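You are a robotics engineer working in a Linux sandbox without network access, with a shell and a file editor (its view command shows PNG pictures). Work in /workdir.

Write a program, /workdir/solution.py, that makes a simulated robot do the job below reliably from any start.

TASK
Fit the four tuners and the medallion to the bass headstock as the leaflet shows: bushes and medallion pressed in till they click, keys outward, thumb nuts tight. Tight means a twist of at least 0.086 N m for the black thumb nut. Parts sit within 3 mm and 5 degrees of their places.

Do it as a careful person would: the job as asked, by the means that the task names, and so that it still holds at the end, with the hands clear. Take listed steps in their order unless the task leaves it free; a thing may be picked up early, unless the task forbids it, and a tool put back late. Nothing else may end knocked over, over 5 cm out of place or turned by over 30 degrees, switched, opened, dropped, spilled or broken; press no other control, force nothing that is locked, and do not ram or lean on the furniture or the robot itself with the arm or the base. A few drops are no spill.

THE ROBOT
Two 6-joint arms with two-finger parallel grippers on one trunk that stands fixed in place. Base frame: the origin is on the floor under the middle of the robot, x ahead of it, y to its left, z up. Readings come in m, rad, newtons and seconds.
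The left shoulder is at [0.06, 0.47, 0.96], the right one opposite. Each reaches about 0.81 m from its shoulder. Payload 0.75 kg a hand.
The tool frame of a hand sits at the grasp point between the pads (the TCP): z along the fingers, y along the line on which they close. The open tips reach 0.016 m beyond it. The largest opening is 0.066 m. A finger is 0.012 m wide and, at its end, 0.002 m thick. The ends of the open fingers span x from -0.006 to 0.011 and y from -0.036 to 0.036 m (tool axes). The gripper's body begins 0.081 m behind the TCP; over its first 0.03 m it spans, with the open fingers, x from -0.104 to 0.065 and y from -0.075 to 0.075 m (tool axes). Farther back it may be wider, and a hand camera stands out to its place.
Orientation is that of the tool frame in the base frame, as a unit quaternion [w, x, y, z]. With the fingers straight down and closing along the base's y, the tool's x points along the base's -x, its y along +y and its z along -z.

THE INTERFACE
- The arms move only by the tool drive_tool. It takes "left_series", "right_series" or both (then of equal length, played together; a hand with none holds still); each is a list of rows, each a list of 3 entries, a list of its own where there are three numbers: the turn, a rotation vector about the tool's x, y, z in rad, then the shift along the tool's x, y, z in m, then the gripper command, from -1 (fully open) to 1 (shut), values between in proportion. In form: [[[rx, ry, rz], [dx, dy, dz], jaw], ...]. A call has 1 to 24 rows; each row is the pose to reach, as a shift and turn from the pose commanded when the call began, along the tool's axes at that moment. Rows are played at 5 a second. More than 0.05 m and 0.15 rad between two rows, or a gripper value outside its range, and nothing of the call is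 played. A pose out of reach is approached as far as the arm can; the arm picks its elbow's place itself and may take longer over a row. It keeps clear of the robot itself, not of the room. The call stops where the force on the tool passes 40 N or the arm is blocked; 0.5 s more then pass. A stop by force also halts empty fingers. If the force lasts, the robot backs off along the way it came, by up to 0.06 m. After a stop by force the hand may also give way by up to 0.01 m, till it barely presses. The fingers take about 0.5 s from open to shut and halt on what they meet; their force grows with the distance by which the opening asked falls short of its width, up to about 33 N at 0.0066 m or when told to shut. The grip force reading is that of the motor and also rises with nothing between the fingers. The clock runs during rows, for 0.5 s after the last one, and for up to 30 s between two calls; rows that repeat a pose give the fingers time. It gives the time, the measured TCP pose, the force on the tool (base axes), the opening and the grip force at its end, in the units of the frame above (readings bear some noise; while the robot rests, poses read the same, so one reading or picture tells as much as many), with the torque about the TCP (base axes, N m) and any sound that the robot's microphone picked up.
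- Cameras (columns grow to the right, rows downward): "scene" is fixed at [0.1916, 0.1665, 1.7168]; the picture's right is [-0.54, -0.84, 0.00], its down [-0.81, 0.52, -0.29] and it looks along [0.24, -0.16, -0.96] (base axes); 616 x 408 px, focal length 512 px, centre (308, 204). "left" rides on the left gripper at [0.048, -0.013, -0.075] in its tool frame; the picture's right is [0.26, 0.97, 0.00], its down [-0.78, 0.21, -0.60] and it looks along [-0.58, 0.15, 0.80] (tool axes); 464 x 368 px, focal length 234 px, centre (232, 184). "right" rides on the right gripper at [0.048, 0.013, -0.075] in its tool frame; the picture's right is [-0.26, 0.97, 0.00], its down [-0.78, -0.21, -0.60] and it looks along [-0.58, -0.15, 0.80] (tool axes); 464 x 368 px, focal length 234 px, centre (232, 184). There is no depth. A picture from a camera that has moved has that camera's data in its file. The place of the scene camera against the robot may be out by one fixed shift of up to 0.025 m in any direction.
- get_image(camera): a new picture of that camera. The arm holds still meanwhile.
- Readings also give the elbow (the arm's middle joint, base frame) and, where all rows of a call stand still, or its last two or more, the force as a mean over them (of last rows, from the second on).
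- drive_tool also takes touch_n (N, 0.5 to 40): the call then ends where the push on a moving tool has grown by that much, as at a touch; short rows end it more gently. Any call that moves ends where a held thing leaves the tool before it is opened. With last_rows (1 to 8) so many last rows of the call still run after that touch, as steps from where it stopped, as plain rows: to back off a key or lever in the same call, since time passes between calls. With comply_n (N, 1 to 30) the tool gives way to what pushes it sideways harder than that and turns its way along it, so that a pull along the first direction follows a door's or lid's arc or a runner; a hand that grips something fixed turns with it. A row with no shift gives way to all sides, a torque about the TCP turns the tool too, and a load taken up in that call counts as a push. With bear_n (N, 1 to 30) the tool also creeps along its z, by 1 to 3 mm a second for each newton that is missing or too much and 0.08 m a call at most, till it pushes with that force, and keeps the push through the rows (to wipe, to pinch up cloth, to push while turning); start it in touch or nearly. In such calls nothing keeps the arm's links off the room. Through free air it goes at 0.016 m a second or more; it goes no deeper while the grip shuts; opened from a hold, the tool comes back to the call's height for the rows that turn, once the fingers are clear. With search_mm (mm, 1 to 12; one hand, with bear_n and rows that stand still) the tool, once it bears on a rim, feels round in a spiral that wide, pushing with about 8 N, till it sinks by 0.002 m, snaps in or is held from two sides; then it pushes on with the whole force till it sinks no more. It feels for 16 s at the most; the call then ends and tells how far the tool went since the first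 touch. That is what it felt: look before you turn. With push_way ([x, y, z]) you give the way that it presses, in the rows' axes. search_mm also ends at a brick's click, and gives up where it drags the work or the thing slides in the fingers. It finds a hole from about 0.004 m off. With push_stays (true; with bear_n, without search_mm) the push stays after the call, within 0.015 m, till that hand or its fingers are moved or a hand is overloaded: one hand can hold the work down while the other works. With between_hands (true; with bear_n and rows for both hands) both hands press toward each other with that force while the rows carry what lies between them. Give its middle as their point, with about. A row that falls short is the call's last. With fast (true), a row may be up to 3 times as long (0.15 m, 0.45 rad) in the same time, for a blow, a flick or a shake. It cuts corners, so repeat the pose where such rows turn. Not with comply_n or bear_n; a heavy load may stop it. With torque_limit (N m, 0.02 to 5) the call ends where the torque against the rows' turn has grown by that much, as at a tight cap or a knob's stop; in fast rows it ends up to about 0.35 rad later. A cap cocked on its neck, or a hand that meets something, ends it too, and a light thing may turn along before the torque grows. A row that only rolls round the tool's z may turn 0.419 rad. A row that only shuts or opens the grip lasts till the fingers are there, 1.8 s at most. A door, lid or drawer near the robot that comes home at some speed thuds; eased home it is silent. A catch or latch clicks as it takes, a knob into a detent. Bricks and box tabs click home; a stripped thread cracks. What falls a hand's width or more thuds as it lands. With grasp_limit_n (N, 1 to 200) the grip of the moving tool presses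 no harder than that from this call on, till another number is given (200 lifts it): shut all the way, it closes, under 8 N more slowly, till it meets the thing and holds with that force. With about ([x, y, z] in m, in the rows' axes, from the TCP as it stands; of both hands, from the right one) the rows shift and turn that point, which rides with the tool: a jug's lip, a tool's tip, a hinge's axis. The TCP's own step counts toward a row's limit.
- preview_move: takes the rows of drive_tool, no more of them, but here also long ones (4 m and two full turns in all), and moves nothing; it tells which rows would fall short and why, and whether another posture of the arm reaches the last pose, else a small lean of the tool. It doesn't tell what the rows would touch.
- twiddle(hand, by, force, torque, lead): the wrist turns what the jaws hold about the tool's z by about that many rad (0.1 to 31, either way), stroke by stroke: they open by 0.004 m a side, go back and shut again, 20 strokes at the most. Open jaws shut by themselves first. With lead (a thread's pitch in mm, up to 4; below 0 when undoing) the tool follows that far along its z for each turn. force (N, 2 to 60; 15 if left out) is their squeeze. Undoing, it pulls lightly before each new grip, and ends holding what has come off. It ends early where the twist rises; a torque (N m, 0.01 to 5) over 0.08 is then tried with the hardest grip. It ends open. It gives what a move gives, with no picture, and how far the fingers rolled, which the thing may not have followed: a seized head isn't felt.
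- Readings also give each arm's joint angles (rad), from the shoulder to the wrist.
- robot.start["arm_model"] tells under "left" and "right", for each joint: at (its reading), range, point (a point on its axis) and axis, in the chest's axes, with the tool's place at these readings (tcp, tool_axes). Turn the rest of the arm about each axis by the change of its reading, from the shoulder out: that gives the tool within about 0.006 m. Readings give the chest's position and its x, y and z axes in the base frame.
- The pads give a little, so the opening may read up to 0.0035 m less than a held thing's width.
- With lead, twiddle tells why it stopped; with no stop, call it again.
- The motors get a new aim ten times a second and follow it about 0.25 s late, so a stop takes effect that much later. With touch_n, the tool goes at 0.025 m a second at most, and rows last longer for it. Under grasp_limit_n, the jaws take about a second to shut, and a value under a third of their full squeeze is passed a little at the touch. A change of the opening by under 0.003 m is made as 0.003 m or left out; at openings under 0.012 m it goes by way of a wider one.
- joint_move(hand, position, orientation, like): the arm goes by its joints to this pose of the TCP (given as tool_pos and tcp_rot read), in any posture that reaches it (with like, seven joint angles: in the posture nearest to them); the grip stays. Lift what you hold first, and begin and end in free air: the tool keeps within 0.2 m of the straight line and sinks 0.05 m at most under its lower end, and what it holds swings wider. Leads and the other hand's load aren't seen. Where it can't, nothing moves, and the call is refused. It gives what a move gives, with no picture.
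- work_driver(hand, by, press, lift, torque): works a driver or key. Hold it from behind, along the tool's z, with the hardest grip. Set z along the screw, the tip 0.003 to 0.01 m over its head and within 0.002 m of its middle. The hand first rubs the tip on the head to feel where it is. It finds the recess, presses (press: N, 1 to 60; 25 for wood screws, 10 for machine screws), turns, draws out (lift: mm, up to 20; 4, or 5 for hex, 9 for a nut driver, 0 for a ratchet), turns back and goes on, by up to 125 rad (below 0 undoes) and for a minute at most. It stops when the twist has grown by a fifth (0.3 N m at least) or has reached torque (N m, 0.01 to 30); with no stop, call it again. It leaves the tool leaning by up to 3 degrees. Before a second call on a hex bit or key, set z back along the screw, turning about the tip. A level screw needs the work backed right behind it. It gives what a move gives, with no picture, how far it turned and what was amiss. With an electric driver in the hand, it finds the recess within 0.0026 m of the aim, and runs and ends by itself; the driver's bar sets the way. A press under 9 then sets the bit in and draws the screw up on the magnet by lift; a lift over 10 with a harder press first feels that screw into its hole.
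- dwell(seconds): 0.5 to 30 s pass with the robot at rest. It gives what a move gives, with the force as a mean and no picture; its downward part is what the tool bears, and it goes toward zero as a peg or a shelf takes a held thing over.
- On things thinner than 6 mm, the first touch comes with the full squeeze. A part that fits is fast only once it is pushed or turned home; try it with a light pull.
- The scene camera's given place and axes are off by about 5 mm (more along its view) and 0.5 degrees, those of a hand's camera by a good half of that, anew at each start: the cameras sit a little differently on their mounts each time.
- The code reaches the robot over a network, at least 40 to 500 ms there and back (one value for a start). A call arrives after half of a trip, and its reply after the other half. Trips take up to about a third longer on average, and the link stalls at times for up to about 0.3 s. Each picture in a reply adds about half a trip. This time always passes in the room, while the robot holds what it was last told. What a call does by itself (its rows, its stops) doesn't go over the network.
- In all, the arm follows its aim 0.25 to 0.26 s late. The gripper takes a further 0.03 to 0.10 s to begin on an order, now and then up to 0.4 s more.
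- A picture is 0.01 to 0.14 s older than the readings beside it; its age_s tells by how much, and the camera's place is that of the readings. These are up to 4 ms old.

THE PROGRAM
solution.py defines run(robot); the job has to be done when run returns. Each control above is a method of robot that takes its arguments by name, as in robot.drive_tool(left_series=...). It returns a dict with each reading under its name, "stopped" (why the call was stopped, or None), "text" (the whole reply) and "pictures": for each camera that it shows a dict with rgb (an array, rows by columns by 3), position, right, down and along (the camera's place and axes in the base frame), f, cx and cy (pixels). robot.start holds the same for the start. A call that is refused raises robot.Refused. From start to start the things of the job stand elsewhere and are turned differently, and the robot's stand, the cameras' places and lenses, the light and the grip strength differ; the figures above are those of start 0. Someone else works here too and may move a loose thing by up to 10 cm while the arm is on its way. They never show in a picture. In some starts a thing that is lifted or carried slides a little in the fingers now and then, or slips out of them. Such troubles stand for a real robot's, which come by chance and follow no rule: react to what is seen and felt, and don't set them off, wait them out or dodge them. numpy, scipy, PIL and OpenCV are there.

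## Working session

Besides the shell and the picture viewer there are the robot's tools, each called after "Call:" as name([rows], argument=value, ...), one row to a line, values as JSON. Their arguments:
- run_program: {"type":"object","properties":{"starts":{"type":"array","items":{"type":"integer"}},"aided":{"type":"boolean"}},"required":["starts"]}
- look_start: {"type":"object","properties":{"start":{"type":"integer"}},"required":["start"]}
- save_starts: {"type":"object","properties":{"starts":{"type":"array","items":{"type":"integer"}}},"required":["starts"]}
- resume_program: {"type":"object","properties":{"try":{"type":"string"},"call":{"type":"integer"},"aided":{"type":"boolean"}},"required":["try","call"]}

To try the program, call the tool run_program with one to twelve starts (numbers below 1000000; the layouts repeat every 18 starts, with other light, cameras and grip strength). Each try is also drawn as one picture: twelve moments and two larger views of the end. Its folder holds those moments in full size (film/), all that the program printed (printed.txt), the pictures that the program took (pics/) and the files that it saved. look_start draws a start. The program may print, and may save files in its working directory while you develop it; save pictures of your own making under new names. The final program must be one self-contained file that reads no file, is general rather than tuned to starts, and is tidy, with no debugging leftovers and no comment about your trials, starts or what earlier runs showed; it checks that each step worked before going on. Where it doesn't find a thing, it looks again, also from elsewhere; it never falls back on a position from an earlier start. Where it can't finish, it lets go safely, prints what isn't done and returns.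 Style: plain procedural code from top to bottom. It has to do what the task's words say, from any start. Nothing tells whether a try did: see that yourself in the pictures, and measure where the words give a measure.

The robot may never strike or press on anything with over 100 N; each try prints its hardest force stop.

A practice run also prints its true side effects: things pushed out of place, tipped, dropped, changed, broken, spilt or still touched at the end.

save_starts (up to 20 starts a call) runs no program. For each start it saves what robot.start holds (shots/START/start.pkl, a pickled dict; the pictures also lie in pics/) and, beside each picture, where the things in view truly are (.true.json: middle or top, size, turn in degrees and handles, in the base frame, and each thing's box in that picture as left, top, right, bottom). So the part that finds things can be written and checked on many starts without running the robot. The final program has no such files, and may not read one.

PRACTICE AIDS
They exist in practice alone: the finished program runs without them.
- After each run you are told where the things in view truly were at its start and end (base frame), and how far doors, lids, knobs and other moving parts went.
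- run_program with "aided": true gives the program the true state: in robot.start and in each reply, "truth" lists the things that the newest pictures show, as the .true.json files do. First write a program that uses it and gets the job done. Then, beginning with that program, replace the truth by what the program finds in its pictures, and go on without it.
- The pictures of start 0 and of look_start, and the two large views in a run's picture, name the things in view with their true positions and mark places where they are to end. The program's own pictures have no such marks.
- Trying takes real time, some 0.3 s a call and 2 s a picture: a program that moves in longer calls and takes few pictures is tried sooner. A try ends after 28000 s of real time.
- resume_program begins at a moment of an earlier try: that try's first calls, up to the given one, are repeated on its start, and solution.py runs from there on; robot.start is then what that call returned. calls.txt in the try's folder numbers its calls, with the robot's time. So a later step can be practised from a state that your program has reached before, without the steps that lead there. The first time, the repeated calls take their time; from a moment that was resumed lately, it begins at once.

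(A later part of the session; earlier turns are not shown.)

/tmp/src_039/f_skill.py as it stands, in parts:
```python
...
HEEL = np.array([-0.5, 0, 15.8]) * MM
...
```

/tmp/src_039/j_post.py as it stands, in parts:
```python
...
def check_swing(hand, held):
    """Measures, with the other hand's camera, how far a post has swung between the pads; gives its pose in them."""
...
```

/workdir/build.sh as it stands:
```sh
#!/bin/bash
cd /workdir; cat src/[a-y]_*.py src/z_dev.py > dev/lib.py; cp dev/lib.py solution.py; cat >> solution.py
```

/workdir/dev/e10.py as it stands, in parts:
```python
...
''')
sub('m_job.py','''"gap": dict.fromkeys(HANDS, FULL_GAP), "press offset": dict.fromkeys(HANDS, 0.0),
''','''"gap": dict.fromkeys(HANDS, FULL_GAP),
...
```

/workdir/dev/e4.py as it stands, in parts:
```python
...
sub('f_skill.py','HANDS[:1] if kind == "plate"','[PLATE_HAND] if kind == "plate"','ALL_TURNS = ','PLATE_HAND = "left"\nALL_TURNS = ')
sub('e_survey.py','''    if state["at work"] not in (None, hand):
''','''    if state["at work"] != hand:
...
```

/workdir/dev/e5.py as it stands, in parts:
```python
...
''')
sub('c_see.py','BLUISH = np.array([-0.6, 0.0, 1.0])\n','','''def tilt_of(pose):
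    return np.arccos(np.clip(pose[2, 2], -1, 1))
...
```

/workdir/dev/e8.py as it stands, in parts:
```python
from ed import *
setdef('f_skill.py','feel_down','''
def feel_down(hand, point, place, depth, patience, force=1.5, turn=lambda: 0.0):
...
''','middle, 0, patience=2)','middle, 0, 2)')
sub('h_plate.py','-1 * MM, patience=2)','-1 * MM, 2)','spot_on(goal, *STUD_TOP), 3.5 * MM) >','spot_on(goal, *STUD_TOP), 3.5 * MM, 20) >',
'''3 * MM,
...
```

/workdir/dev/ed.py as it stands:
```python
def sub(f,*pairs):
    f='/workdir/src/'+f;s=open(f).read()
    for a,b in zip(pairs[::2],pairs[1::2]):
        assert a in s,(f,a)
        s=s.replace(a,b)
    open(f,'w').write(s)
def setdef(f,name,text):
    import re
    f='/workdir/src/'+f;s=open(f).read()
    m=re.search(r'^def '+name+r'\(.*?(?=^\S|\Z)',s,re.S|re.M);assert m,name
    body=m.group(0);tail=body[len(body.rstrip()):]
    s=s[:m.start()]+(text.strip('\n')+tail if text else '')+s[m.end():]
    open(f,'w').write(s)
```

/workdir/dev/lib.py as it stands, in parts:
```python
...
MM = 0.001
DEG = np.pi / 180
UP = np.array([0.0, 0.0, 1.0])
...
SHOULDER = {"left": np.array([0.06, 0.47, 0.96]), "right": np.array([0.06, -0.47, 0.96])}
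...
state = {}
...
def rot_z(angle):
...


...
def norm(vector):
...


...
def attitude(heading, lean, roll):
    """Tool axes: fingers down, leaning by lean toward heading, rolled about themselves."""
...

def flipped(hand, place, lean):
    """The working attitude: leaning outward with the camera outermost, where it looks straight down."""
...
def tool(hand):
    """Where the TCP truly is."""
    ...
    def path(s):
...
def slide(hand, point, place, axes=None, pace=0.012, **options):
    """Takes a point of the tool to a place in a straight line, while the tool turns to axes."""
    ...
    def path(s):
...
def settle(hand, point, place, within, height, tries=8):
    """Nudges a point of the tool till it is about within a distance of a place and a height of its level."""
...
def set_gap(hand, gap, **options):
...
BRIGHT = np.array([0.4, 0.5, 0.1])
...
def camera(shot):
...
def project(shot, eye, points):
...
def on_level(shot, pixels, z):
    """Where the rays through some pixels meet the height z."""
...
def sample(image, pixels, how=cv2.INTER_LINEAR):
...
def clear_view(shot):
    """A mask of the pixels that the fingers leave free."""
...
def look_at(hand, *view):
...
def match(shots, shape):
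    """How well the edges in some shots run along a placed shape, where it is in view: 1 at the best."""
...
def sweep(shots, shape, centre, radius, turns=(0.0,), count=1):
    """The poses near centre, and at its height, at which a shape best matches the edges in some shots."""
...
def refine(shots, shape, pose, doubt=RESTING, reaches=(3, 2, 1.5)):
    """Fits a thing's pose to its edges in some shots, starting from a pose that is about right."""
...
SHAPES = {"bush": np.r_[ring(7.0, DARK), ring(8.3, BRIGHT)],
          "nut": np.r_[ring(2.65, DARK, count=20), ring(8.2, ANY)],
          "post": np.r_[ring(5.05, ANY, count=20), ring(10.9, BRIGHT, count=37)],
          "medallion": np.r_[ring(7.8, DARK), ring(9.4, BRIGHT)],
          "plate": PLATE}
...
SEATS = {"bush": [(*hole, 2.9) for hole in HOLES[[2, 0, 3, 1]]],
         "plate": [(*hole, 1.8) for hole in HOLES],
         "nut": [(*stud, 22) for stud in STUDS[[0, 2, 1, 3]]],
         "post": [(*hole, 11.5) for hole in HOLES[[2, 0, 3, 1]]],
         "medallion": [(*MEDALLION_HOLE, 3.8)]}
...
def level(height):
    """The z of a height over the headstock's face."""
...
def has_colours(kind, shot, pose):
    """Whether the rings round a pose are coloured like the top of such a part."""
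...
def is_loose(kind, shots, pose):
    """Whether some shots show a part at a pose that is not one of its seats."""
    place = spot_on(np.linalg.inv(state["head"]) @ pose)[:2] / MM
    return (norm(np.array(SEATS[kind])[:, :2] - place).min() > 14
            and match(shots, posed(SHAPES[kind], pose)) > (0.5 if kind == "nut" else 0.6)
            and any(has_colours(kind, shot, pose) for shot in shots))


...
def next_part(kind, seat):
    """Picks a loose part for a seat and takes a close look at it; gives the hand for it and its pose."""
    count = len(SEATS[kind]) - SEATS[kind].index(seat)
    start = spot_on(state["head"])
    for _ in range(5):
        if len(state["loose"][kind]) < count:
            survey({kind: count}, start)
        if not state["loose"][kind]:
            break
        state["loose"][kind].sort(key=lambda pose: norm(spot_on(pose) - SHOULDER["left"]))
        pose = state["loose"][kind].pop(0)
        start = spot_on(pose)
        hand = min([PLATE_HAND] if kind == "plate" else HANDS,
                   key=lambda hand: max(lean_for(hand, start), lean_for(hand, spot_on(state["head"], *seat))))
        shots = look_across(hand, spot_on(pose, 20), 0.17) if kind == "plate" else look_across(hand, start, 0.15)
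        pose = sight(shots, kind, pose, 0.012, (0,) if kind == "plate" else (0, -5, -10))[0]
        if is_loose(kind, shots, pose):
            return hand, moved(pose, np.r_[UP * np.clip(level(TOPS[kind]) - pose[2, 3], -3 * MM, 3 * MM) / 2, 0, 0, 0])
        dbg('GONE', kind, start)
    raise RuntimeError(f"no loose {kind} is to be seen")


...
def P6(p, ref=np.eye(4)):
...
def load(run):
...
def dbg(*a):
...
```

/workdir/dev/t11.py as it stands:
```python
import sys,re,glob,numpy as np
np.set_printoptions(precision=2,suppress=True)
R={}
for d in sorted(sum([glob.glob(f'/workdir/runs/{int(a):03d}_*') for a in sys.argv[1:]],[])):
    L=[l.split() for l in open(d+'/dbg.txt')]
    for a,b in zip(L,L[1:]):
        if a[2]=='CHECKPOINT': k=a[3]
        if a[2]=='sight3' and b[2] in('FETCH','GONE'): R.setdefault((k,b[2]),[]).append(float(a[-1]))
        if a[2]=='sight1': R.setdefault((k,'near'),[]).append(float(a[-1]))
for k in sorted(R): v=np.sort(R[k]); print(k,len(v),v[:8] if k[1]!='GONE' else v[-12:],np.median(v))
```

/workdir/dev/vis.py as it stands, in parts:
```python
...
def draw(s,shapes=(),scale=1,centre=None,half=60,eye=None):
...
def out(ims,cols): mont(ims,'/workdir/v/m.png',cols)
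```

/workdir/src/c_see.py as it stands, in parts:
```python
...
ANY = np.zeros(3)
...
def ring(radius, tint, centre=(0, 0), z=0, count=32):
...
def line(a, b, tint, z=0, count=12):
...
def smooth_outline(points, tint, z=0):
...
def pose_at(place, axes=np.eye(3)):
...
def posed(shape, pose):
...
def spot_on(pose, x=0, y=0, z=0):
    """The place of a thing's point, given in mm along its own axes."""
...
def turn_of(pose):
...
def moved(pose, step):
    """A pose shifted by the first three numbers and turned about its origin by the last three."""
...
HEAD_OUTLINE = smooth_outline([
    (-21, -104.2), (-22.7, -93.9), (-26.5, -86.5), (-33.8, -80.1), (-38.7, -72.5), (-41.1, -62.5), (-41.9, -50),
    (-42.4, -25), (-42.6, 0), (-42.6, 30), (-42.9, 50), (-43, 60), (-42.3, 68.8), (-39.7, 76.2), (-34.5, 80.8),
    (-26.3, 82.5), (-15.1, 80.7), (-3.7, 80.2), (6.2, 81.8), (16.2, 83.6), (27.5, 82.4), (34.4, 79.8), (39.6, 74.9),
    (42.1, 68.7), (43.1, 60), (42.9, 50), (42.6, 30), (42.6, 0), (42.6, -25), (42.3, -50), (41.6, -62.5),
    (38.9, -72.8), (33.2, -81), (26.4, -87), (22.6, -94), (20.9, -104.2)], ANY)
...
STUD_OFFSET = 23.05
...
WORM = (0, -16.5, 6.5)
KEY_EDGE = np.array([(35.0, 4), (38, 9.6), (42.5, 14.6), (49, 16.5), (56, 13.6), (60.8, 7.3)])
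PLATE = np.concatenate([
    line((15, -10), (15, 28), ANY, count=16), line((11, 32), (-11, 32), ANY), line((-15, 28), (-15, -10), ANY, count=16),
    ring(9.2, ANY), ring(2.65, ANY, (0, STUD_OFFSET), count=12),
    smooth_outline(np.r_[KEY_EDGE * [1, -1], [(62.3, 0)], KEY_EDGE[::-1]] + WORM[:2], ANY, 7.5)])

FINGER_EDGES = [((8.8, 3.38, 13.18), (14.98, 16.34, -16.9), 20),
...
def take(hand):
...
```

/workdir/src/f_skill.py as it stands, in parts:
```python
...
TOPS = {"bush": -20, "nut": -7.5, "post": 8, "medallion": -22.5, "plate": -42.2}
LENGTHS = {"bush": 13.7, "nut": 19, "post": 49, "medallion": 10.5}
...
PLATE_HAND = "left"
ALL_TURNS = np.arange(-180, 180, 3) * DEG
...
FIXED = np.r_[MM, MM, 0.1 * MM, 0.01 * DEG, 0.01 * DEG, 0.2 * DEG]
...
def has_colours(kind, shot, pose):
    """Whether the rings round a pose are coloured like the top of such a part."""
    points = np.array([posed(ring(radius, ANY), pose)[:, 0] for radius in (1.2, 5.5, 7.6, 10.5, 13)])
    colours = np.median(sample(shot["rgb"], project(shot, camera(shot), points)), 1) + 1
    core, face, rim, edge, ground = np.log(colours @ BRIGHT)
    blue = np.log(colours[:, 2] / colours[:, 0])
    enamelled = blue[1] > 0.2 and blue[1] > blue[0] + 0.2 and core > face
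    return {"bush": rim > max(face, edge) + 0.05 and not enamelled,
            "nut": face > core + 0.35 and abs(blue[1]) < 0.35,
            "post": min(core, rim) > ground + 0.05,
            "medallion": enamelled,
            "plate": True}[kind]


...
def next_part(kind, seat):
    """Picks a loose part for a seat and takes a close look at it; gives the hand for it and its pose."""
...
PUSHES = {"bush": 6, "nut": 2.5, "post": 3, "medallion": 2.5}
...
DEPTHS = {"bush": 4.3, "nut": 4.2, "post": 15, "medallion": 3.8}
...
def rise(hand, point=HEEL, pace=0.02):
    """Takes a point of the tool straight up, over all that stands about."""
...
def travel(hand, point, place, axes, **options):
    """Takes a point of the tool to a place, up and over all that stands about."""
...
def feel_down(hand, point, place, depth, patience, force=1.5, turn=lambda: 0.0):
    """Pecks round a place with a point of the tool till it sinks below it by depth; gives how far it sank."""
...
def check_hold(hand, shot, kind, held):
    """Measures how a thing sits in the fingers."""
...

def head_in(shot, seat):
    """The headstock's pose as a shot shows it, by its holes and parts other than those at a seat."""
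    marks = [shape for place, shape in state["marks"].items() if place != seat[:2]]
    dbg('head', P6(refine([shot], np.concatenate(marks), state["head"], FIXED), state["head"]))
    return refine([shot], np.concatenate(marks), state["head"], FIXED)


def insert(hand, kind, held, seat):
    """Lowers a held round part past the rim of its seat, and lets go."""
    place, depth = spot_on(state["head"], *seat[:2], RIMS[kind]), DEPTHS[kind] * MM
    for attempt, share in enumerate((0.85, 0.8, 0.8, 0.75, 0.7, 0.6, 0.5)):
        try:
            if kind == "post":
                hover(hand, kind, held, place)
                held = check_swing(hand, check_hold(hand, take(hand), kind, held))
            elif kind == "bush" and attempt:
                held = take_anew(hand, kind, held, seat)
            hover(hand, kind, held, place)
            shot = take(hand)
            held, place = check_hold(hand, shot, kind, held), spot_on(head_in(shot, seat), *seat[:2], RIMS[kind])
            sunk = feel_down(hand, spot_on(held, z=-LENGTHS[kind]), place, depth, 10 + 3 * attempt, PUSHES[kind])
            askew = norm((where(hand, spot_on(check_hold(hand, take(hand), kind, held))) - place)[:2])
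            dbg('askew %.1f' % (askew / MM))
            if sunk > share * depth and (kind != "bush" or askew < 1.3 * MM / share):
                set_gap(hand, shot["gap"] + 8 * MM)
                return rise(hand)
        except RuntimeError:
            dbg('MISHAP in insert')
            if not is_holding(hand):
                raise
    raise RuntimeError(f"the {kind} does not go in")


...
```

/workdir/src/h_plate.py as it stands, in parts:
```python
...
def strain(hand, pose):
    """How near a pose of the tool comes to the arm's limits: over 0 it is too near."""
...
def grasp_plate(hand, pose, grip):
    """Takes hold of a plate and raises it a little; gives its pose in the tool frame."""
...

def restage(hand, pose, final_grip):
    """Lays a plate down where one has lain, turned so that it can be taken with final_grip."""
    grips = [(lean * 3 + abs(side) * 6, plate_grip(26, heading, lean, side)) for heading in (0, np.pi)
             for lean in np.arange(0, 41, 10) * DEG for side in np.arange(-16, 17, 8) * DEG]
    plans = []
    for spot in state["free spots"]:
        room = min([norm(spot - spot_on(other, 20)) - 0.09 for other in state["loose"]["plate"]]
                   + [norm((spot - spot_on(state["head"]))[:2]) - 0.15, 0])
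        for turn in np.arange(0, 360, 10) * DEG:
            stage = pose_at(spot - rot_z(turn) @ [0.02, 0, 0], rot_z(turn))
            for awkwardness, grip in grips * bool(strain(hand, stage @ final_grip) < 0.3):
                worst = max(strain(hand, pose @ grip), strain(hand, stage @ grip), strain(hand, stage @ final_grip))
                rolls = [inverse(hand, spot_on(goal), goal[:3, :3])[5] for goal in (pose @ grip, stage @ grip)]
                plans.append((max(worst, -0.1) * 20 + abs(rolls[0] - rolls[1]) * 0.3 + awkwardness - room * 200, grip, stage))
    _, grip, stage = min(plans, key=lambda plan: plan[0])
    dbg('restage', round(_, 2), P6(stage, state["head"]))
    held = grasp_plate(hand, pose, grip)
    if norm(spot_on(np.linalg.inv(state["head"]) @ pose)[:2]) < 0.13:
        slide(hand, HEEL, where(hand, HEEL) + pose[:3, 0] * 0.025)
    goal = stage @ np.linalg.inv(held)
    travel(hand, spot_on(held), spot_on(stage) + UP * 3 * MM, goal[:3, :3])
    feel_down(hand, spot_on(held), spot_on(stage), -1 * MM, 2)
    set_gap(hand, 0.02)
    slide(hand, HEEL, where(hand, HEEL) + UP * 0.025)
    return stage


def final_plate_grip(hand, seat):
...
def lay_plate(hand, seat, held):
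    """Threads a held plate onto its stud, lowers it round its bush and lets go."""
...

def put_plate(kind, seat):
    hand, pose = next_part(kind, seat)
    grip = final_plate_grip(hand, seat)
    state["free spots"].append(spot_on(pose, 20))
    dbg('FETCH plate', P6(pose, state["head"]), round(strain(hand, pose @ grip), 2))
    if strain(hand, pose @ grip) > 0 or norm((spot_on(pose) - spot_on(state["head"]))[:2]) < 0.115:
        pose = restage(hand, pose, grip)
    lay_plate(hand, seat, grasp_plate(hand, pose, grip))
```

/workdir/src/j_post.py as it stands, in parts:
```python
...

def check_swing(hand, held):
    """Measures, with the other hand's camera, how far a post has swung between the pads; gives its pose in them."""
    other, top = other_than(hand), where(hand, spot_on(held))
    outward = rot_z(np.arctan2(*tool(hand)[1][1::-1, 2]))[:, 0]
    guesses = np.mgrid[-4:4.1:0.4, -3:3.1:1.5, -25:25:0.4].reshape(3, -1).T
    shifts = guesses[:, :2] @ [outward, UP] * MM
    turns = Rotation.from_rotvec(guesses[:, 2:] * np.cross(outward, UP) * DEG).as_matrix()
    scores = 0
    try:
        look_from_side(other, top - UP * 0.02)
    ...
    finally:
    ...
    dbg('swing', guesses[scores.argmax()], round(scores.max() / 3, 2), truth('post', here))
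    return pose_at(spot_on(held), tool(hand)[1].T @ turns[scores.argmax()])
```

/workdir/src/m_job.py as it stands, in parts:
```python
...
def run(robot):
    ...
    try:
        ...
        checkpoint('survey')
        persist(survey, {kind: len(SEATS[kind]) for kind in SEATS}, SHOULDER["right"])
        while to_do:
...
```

```bash
cd /workdir/dev && cat > e11.py <<'E'
from ed import *
setdef('f_skill.py','head_in','''
def head_in(shot, seat):
    """The headstock's pose as a shot shows it, by its holes and parts other than those at a seat."""
    head, marks = state["head"], np.concatenate([shape for place, shape in state["marks"].items() if place != seat[:2]])
    pose = refine([shot], marks, sweep([shot], marks, spot_on(head), 3 * MM, [turn_of(head)])[0], FIXED)
    dbg('head', P6(pose, head), round(match([shot], posed(marks, pose)), 2))
    return pose if match([shot], posed(marks, pose)) > 0.3 else head
''')
sub('f_skill.py','''                held = check_swing(hand, check_hold(hand, take(hand), kind, held))
''','''                held = check_swing(hand, check_hold(hand, take(hand), kind, held), 0 if attempt else 3.5 * DEG)
''','''            sunk = feel_down(hand, spot_on(held, z=-LENGTHS[kind]), place, depth, 10 + 3 * attempt, PUSHES[kind])
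''','''            if kind == "post":
                sunk = lower_post(hand, held, place)
            else:
                sunk = feel_down(hand, spot_on(held, z=-LENGTHS[kind]), place, depth, 10 + 3 * attempt, PUSHES[kind])
''')
sub('j_post.py','''def check_swing(hand, held):
    """Measures, with the other hand's camera, how far a post has swung between the pads; gives its pose in them."""
''','''def check_swing(hand, held, leeway):
    """Gives a post's pose in the tool frame, anew if the other hand's camera shows it swung by more than leeway."""
''','''    return pose_at(spot_on(held), tool(hand)[1].T @ turns[scores.argmax()])
''','''    seen = pose_at(spot_on(held), tool(hand)[1].T @ turns[scores.argmax()])
    return seen if norm(seen[:3, 2] - held[:3, 2]) > leeway else held


def lower_post(hand, held, place):
    """Dabs a post's foot about, mostly the way that it swings, till it drops into its bush; gives how far it sank."""
    foot, frame = spot_on(held, z=-LENGTHS["post"]), flipped(hand, place, 0)
    for x, y in ((0, 0), (1.1, 0), (-1.1, 0), (2.2, 0), (-2.2, 0), (0, 1), (0, -1), (3.3, 0), (-3.3, 0)):
        spot = place + frame @ [x, y, 0] * MM
        settle(hand, foot, spot + UP * 2.5 * MM, 0.5 * MM, 1.2 * MM, 4)
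        dbg('dab', x, y)
        if feel_down(hand, foot, spot, 5 * MM, 3) > 4 * MM:
            return feel_down(hand, spot_on(held), place + UP * LENGTHS["post"] * MM, DEPTHS["post"] * MM, 8, PUSHES["post"])
    return 0.0
''')
sub('c_see.py','''PLATE = np.concatenate([
    line((15, -10), (15, 28), ANY, count=16), line((11, 32), (-11, 32), ANY), line((-15, 28), (-15, -10), ANY, count=16),
    ring(9.2, ANY), ring(2.65, ANY, (0, STUD_OFFSET), count=12),
    smooth_outline(np.r_[KEY_EDGE * [1, -1], [(62.3, 0)], KEY_EDGE[::-1]] + WORM[:2], ANY, 7.5)])
''','''KEY_MIDDLE = np.array([49, -16.5, 7.5])
KEY_OUTLINE = smooth_outline(np.r_[KEY_EDGE * [1, -1], [(13.3, 0)], KEY_EDGE[::-1]], ANY)
KEY = np.r_[KEY_OUTLINE, line((-33, -2.2), (-18, -2.2), ANY, -1, 8), line((-18, 2.2), (-33, 2.2), ANY, -1, 8)]
PLATE = np.concatenate([
    line((15, -10), (15, 28), ANY, count=16), line((11, 32), (-11, 32), ANY), line((-15, 28), (-15, -10), ANY, count=16),
    ring(9.2, ANY), ring(2.65, ANY, (0, STUD_OFFSET), count=12), posed(KEY_OUTLINE, pose_at(KEY_MIDDLE * MM))])
''','''[(35.0, 4), (38, 9.6), (42.5, 14.6), (49, 16.5), (56, 13.6), (60.8, 7.3)]''','''[(-14, 4), (-11, 9.6), (-6.5, 14.6), (0, 16.5), (7, 13.6), (11.8, 7.3)]''')
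sub('h_plate.py','''def restage(''','''def beside_head(place):
    """How far a place lies outside the headstock's outline, and the way out from there."""
    outline = posed(HEAD_OUTLINE, state["head"])
    point, inward = outline[norm((outline[:, 0] - place)[:, :2]).argmin(), :2]
    return (point - place) @ inward, -inward


def is_tucked(pose):
    """Whether the headstock overhangs a plate or leaves the fingers no room at its shaft."""
    return min(beside_head(spot_on(pose, *point))[0] for point in ((0, 10), (26, 14), (26, -47))) < 2 * MM


def pull_out(hand, pose):
    """Draws a plate out from under the headstock by its key; gives its new pose."""
    key = spot_on(pose, *KEY_MIDDLE[:2], 2.5)
    room, outward = beside_head(key)
    key -= outward * min(room + 5 * MM, 0)
    axes = attitude(np.arctan2(-outward[1], -outward[0]), 33 * DEG, np.pi)
    pull = (outward + pose[:3, 0]) * 0.03
    dbg('NOTE pull', P6(pose, state["head"]), room, pull)
    travel(hand, HEEL, key - axes[:, 2] * 0.05, axes, gap=0.048)
    slide(hand, HEEL, key + UP * MM, axes, 0.008)
    settle(hand, HEEL, key, 1.5 * MM, 0.7 * MM)
    if set_gap(hand, 0, grasp_limit_n=12) > 0.02:
        slide(hand, HEEL, key + pull + UP * MM, axes, 0.008)
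        pose = moved(pose, np.r_[pull, 0, 0, 0])
    set_gap(hand, 0.048)
    rise(hand)
    return pose


def seek_tucked_plate(hand):
    """Looks under the headstock's edge for a plate's key, and draws that plate out."""
    finds = []
    for x, y in ((-55, -10), (-55, 55), (-30, 95), (25, 95)):
        target = spot_on(state["head"], x, y, TOPS["plate"] + KEY_MIDDLE[2])
        shot = look_at(hand, target, 0.19, 45 * DEG)
        for key in sweep([shot], KEY, target, 0.05, ALL_TURNS, 3):
            key = refine([shot], KEY, key)
            pose = key @ pose_at(-KEY_MIDDLE * MM)
            dbg('key', P6(key, state["head"]), round(match([shot], posed(KEY, key)), 2), is_tucked(pose))
            if is_tucked(pose):
                finds.append((match([shot], posed(KEY, key)), pose))
    score, pose = max(finds, key=lambda find: find[0], default=(0, None))
    if score > 0.55:
        state["loose"]["plate"].append(pull_out(hand, pose))


def restage(''')
setdef('h_plate.py','put_plate','''
def put_plate(kind, seat):
    if not has_enough(kind, seat, spot_on(state["head"])):
        seek_tucked_plate(PLATE_HAND)
    hand, pose = next_part(kind, seat)
    if is_tucked(pose):
        return state["loose"][kind].append(pull_out(hand, pose))
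    grip = final_plate_grip(hand, seat)
    state["free spots"].append(spot_on(pose, 20))
    dbg('FETCH plate', P6(pose, state["head"]), round(strain(hand, pose @ grip), 2))
    if strain(hand, pose @ grip) > 0 or norm((spot_on(pose) - spot_on(state["head"]))[:2]) < 0.115:
        pose = restage(hand, pose, grip)
    lay_plate(hand, seat, grasp_plate(hand, pose, grip))
''')
E
python e11.py; cd ..; cat > dev/u11.py <<'E'
import sys,re; sys.path.insert(0,'dev')
from vis import *
L=load('46:23'); H=state['head']
for s in L:
    if s['n'] in (525,527,529,537,541,410,408):
        t=spot_on(H,-30,95,TOPS['plate']+7.5)
        print(s['n'],[(P6(k,H)[[0,1,5]].tolist(),round(match([s],posed(KEY,k)),2)) for k in [refine([s],KEY,k) for k in sweep([s],KEY,t,0.05,ALL_TURNS,3)]])
        if s['n']==529:
            k=refine([s],KEY,sweep([s],KEY,t,0.05,ALL_TURNS,1)[0]); out([draw(s,[posed(KEY,k)],6,spot_on(k,-15),45)],1)
state['head']=pose_at([0.533,0.063,0.784])
for k,P in pickle.load(open('dev/lay.pkl','rb')).items():
    o=[]
    for x,y,a in P[::2]:
        p=pose_at([x,y,0.7418],rot_z((a-90)*DEG))@pose_at([-0.02365,0.0005,0])
        o.append([round(beside_head(spot_on(p,*q))[0]/MM) for q in ((0,10),(26,14),(26,-47))])
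    print(k,o,end='; ')
E
./build.sh < dev/full.py; python dev/u11.py
```

```text
525 [([-39.2, 101.6, 156.5], np.float64(0.85)), ([-33.2, 63.4, 168.5], np.float64(0.51)), ([-11.1, 63.8, 15.9], np.float64(0.4))]
527 [([-39.3, 100.5, 152.5], np.float64(0.83)), ([-63.4, 57.4, 179.8], np.float64(0.52)), ([-35.6, 46.2, 94.7], np.float64(0.48))]
529 [([-38.4, 102.6, 152.3], np.float64(0.94)), ([-19.3, 78.1, 35.6], np.float64(0.48)), ([4.2, 78.6, -30.8], np.float64(0.47))]
537 [([-38.5, 102.7, 151.0], np.float64(0.96)), ([5.2, 75.5, -34.3], np.float64(0.58)), ([-20.3, 77.4, 178.7], np.float64(0.53))]
541 [([6.0, 77.6, -28.9], np.float64(0.59)), ([-38.3, 102.4, 150.2], np.float64(0.97)), ([-23.0, 76.6, -178.9], np.float64(0.38))]
0 [[21, 38, 84], [46, 24, 78]]; 1 [[6, 31, 60], [37, 17, 75]]; 2 [[15, 40, 22], [58, 45, 104]]; 3 [[33, 44, 95], [65, 50, 109]]; 4 [[31, 33, 90], [64, 45, 100]]; 5 [[24, 50, 73], [70, 56, 115]]; 6 [[6, 32, 56], [46, 24, 77]]; 7 [[24, 48, 79], [72, 61, 121]]; 8 [[12, 38, 53], [45, 25, 82]]; 9 [[21, 42, 81], [40, 32, 93]]; 10 [[14, 39, 57], [54, 41, 101]]; 11 [[17, 38, 76], [54, 37, 95]]; 12 [[25, 42, 87], [67, 59, 120]]; 13 [[48, 52, 109], [63, 51, 111]]; 14 [[20, 45, 72], [69, 50, 107]]; 15 [[22, 48, 48], [43, 36, 96]]; 16 [[44, 49, 105], [61, 40, 95]]; 17 [[71, 68, 127], [70, 58, 118]]; 
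```

View /workdir/v/m.png

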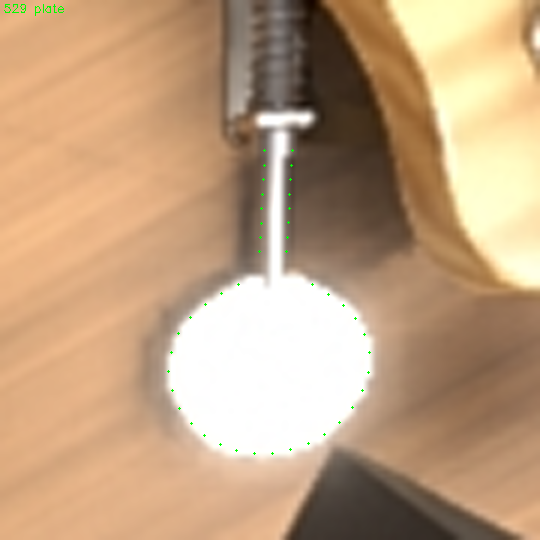

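```bash
cd /workdir/dev && cat > e12.py <<'E'
from ed import *
sub('h_plate.py','''    if not has_enough(kind, seat, spot_on(state["head"])):
        seek_tucked_plate(PLATE_HAND)
''','','score > 0.55','score > 0.66',
'''        return state["loose"][kind].append(pull_out(hand, pose))
''','''        pull_out(hand, pose)
        return
''','''        state["loose"]["plate"].append(pull_out(hand, pose))
''','''        pull_out(hand, pose)
''','''by its key; gives its new pose."""''','''by its key."""''','''    rise(hand)
    return pose
''','''    rise(hand)
    state["loose"]["plate"].append(pose)
''')
sub('e_survey.py','''        if not state["loose"][kind]:
            break
''','''        if len(state["loose"][kind]) < count and kind == "plate":
            seek_tucked_plate(PLATE_HAND)
        if not state["loose"][kind]:
            break
''','''(0.5 if kind == "nut" else 0.6)''','''(0.5 if kind == "nut" and len(shots) > 1 else 0.6)''')
sub('m_job.py','''{kind: len(SEATS[kind]) for kind in SEATS}, SHOULDER''','''{kind: len(SEATS[kind]) for kind in LENGTHS}, SHOULDER''')
E
python e12.py; cd ..; cat > dev/u12.py <<'E'
import sys,re; sys.path.insert(0,'dev')
from vis import *
for r in sys.argv[1:]:
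    L=load(r); best={}
    for s in L:
        if s['tag']!='survey': continue
        e=camera(s); mid=e[0]+e[1]@[0,-0.37,0.93]*0.11
        for k in ('nut','medallion','post','bush'):
            for p in sweep([s],SHAPES[k],np.r_[mid[:2],level(TOPS[k])],0.154,(0.,),8):
                p=refine([s],SHAPES[k],p); c=P6(p,state['head'])[:2]*MM+[0.533,0.063]
                T=[t for t in s['truth'] if k in t['name'] and norm(t['centre'][:2]-c)<0.008]
                if k=='medallion' and norm(c-[0.361,-0.02])<0.008: T=[{'centre':[0,0]}]
                key=(k,T[0]['centre'][1] if T else None)
                if has_colours(k,s,p): best[key]=max(best.get(key,0),match([s],posed(SHAPES[k],p)))
    print(r,' | '.join(k+' '+' '.join('%.2f'%v for (a,y),v in best.items() if a==k and y is not None)+' f%.2f'%best.get((k,None),0) for k in ('nut','medallion','post','bush')))
E
./build.sh < dev/full.py; python dev/u12.py 46:17 46:18 46:20 46:22 46:24 46:25 46:26 39:9 39:12 39:14
```

```text
46:17 nut 0.95 0.88 0.92 0.94 f0.54 | medallion 0.91 f0.00 | post 0.85 0.90 0.88 0.90 f0.50 | bush 0.90 0.85 0.86 0.87 f0.00
46:18 nut 0.84 0.81 0.87 0.84 f0.47 | medallion 0.93 f0.00 | post 0.91 0.89 0.91 0.93 f0.48 | bush 0.90 0.88 0.87 0.85 f0.00
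46:20 nut 0.84 0.82 0.86 0.84 f0.87 | medallion 0.95 f0.00 | post 0.91 0.93 0.94 0.91 f0.43 | bush 0.92 0.88 0.90 0.89 f0.00
46:22 nut 0.78 0.75 0.80 0.81 f0.54 | medallion 0.94 f0.00 | post 0.95 0.94 0.91 0.90 f0.58 | bush 0.89 0.84 0.84 0.83 f0.00
46:24 nut 0.82 0.82 0.78 0.81 f0.51 | medallion 0.89 f0.00 | post 0.95 0.94 0.90 0.94 f0.49 | bush 0.90 0.88 0.90 0.85 f0.00
46:25 nut 0.80 0.82 0.89 0.85 f0.52 | medallion 0.96 f0.00 | post 0.90 0.90 0.90 0.88 f0.38 | bush 0.91 0.87 0.86 0.84 f0.00
46:26 nut 0.82 0.82 0.85 0.83 f0.83 | medallion 0.92 f0.00 | post 0.93 0.94 0.88 0.93 f0.49 | bush 0.91 0.86 0.91 0.88 f0.00
39:9 nut 0.80 0.81 0.86 0.83 f0.55 | medallion 0.93 f0.00 | post 0.90 0.94 0.93 0.89 f0.49 | bush 0.92 0.90 0.88 0.88 f0.00
39:12 nut 0.83 0.84 0.86 0.87 f0.47 | medallion 0.94 f0.00 | post 0.90 0.90 0.88 0.89 f0.43 | bush 0.90 0.89 0.87 0.88 f0.00
39:14 nut 0.83 0.84 0.87 0.85 f0.49 | medallion 0.94 f0.00 | post 0.91 0.93 0.92 0.89 f0.56 | bush 0.93 0.89 0.91 0.93 f0.57Traceback (most recent call last):
  File "/workdir/dev/e12.py", line 15, in <module>
    sub('e_survey.py','''        if not state["loose"][kind]:
    ~~~^^^^^^^^^^^^^^^^^^^^^^^^^^^^^^^^^^^^^^^^^^^^^^^^^^^^^^
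                break
                ^^^^^
    ...<3 lines>...
                break
                ^^^^^
    ''','''(0.5 if kind == "nut" else 0.6)''','''(0.5 if kind == "nut" and len(shots) > 1 else 0.6)''')
    ^^^^^^^^^^^^^^^^^^^^^^^^^^^^^^^^^^^^^^^^^^^^^^^^^^^^^^^^^^^^^^^^^^^^^^^^^^^^^^^^^^^^^^^^^^^^^^^^^^^
  File "/workdir/dev/ed.py", line 4, in sub
    assert a in s,(f,a)
           ^^^^^^
AssertionError: ('/workdir/src/e_survey.py', '        if not state["loose"][kind]:\n            break\n')
```

```bash
cd /workdir/dev && grep -l "def next_part" ../src/*; grep -l "def is_loose" ../src/*; cat > e12.py <<'E'
from ed import *
sub('f_skill.py','''        if not state["loose"][kind]:
            break
''','''        if len(state["loose"][kind]) < count and kind == "plate":
            seek_tucked_plate(PLATE_HAND)
        if not state["loose"][kind]:
            break
''')
sub('e_survey.py','''(0.5 if kind == "nut" else 0.6)''','''(0.5 if kind == "nut" and len(shots) > 1 else 0.6)''')
sub('m_job.py','''{kind: len(SEATS[kind]) for kind in SEATS}, SHOULDER''','''{kind: len(SEATS[kind]) for kind in LENGTHS}, SHOULDER''')
E
python e12.py; cd ..; cat > dev/u13.py <<'E'
import sys,re; sys.path.insert(0,'dev')
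from vis import *
for r in sys.argv[1:]:
    L=load(r)
    for s in L:
        if s['tag']!='survey': continue
        e=camera(s); mid=e[0]+e[1]@[0,-0.37,0.93]*0.11
        for p in sweep([s],SHAPES['nut'],np.r_[mid[:2],level(TOPS['nut'])],0.154,(0.,),8):
            p=refine([s],SHAPES['nut'],p); c=P6(p,state['head'])[:2]*MM+[0.533,0.063]
            T=[t for t in s['truth'] if 'nut' in t['name'] and norm(t['centre'][:2]-c)<0.008]
            m=match([s],posed(SHAPES['nut'],p))
            if not T and m>0.5 and has_colours('nut',s,p): print(r,s['n'],(c*1e3).round(),round(m,2))
E
./build.sh < dev/full.py; python dev/u13.py 46:20 46:26; python dev/t11.py 46 39
```

```text
../src/f_skill.py
../src/f_skill.py
46:20 58 [361. -30.] 0.87
46:20 66 [467.  65.] 0.53
46:20 75 [465. 108.] 0.54
46:20 79 [480. 108.] 0.56
46:26 58 [363. -30.] 0.83
46:26 71 [476. 106.] 0.53
('bush', 'FETCH') 78 [0.75 0.76 0.79 0.79 0.81 0.85 0.86 0.88] 0.93
('bush', 'GONE') 27 [0.7  0.71 0.71 0.71 0.71 0.71 0.71 0.71 0.71 0.71 0.72 0.72] 0.7
('bush', 'near') 79 [0.69 0.7  0.73 0.74 0.75 0.76 0.77 0.78] 0.87
('medallion', 'FETCH') 16 [0.87 0.9  0.91 0.91 0.91 0.93 0.93 0.94] 0.94
('medallion', 'near') 16 [0.97 0.97 0.97 0.97 0.97 0.97 0.97 0.97] 0.97
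('nut', 'FETCH') 64 [0.61 0.62 0.64 0.65 0.66 0.66 0.66 0.66] 0.725
('nut', 'GONE') 9 [0.02 0.03 0.03 0.14 0.16 0.17 0.19 0.73 0.77] 0.16
('nut', 'near') 64 [0.69 0.7  0.75 0.75 0.76 0.77 0.77 0.77] 0.84
('plate', 'FETCH') 74 [0.66 0.81 0.81 0.84 0.86 0.87 0.87 0.88] 0.93
('plate', 'GONE') 4 [0.06 0.06 0.09 0.1 ] 0.075
('plate', 'near') 99 [0.04 0.65 0.69 0.72 0.72 0.72 0.73 0.73] 0.86
('post', 'FETCH') 67 [0.69 0.7  0.71 0.73 0.73 0.74 0.75 0.75] 0.82
('post', 'near') 67 [0.7  0.73 0.73 0.75 0.75 0.75 0.75 0.76] 0.82Traceback (most recent call last):
  File "/workdir/dev/e12.py", line 9, in <module>
    sub('e_survey.py','''(0.5 if kind == "nut" else 0.6)''','''(0.5 if kind == "nut" and len(shots) > 1 else 0.6)''')
    ~~~^^^^^^^^^^^^^^^^^^^^^^^^^^^^^^^^^^^^^^^^^^^^^^^^^^^^^^^^^^^^^^^^^^^^^^^^^^^^^^^^^^^^^^^^^^^^^^^^^^^^^^^^^^^^^^
  File "/workdir/dev/ed.py", line 4, in sub
    assert a in s,(f,a)
           ^^^^^^
AssertionError: ('/workdir/src/e_survey.py', '(0.5 if kind == "nut" else 0.6)')
```

```bash
cd /workdir/dev && cat > e12.py <<'E'
from ed import *
sub('f_skill.py','''(0.5 if kind == "nut" else 0.6)''','''(0.5 if kind == "nut" and len(shots) > 1 else 0.6)''')
sub('m_job.py','''{kind: len(SEATS[kind]) for kind in SEATS}, SHOULDER''','''{kind: len(SEATS[kind]) for kind in LENGTHS}, SHOULDER''')
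E
python e12.py; cd ..; grep -c seek_tucked src/f_skill.py; cat > dev/u14.py <<'E'
import sys,re; sys.path.insert(0,'dev')
from vis import *
R={'nut':[],'med':[]}
for r in sys.argv[1:]:
    L=load(r)
    for s in L:
        if s['tag'] not in('survey','nut','medallion') or s['gap']<0.06: continue
        e=camera(s); free=clear_view(s)
        C=[('nut',t['centre'][:2],-7.5) for t in s['truth'] if 'thumb' in t['name'] and t['centre'][0]<0.4]+[('med',[0.361,-0.02],-22.5)]*any('medall' in t['name'] and t['centre'][0]<0.4 for t in s['truth'])
        for k,c,z in C:
            p=spot_on(state['head'],*(np.array(c)-[0.533,0.063])/MM,z); u=project(s,e,p)
            if not(25<u[0]<440 and 25<u[1]<340) or norm(p-e[0])>0.28 or not free[int(u[1])-14:int(u[1])+14,int(u[0])-14:int(u[0])+14].all(): continue
            for zz in ([z] if k=='nut' else [z,-7.5]):
                p2=on_level(s,u[None],level(zz))[0]
                P=refine([s],SHAPES['nut'],sweep([s],SHAPES['nut'],p2,0.006)[0])
                pts=np.array([posed(ring(rr,ANY),P)[:,0] for rr in (1.2,5.5,7.6,10.5,13)])
                col=np.median(sample(s['rgb'],project(s,e,pts)),1)+1; l=np.log(col@BRIGHT); b=np.log(col[:,2]/col[:,0])
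                R[k].append([l[1]-l[0],b[1],b[2]-b[1],l[2]-l[1],l[1]-l[4],match([s],posed(SHAPES['nut'],P))])
for k,v in R.items():
    v=np.array(v); print(k,len(v)); print(np.percentile(v,[0,3,50,97,100],axis=0))
v=np.array(R['med']); print(v[(v[:,0]>0.1)])
E
./build.sh < dev/full.py; python dev/u14.py 46:17 46:18 46:20 46:22 46:24 46:25 46:26 39:9 39:12 39:14 39:10 39:11
```

```text
1
nut 371
[[-0.47 -0.13 -0.33 -0.1  -0.86  0.23]
 [ 0.46 -0.1  -0.2  -0.06 -0.71  0.46]
 [ 1.68  0.01  0.   -0.02 -0.19  0.78]
 [ 3.03  0.12  0.03  0.04  0.12  0.91]
 [ 3.87  0.14  0.05  0.15  0.25  0.95]]
med 22
[[-0.87  0.43 -1.18  0.08 -0.23  0.64]
 [-0.86  0.45 -1.09  0.12 -0.2   0.65]
 [-0.65  0.59 -0.73  0.35 -0.02  0.75]
 [-0.45  0.76 -0.28  0.64  0.15  0.86]
 [-0.41  0.8  -0.27  0.65  0.18  0.88]]
[]
```

```bash
cd /workdir && cat > dev/u15.py <<'E'
import sys,re; sys.path.insert(0,'dev')
from vis import *
ims=[]
for r,ns in (('46:20',(58,569,571,573)),('46:26',(58,520,522,524))):
    L=load(r)
    for s in L:
        if s['n'] in ns:
            p=spot_on(state['head'],-172,-83,-22.5); e=camera(s)
            P=refine([s],SHAPES['nut'],sweep([s],SHAPES['nut'],on_level(s,project(s,e,p)[None],level(-7.5))[0],0.006)[0])
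            pts=np.array([posed(ring(rr,ANY),P)[:,0] for rr in (1.2,5.5,7.6,10.5,13)])
            col=np.median(sample(s['rgb'],project(s,e,pts)),1)+1
            print(r,s['n'],np.log(col@BRIGHT),np.log(col[:,2]/col[:,0]))
            ims.append(draw(s,[],4,p,25))
out(ims,4)
E
python dev/u15.py
```

```text
46:20 58 [2.5  2.92 3.54 2.73 3.08] [-0.03  0.25 -0.34 -0.38  0.06]
46:20 569 [5.3  4.45 5.11 4.46 4.51] [-0.36  0.64 -0.2   0.05  0.1 ]
46:20 571 [5.32 4.57 5.21 4.54 4.57] [-0.21  0.52 -0.12  0.02  0.09]
46:20 573 [5.37 4.6  5.27 4.6  4.64] [-0.24  0.59 -0.08  0.01  0.08]
46:26 58 [5.27 4.47 4.22 4.38 4.69] [ 0.04 -0.43 -0.22  0.1   0.11]
46:26 520 [5.5  4.73 5.27 4.8  4.84] [-0.22  0.8  -0.31  0.02  0.08]
46:26 522 [5.5  4.85 5.36 4.84 4.87] [-0.19  0.47  0.   -0.03  0.07]
46:26 524 [5.5  4.88 5.43 4.92 4.92] [-0.22  0.54  0.01 -0.04  0.04]
```

View /workdir/v/m.png

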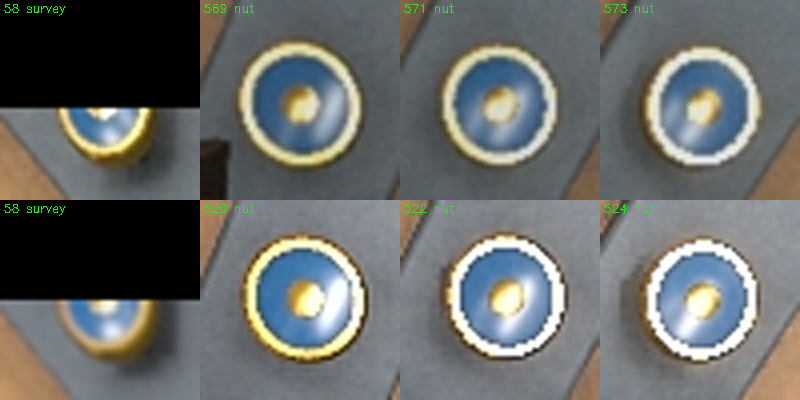

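```bash
cd /workdir/dev && cat > e13.py <<'E'
from ed import *
sub('f_skill.py','''    colours = np.median(sample(shot["rgb"], project(shot, camera(shot), points)), 1) + 1
''','''    pixels = project(shot, camera(shot), points)
    if not sample(clear_view(shot), pixels[:2], cv2.INTER_NEAREST).all():
        return False
    colours = np.median(sample(shot["rgb"], pixels), 1) + 1
''','"""Whether the rings round a pose are coloured like the top of such a part."""','"""Whether the rings round a pose are in view and coloured like the top of such a part."""')
E
python e13.py; cd ..; python dev/final.py; ./build.sh < dev/full.py
```

```text
unused {'run'} lines 1490 long [1196]
```

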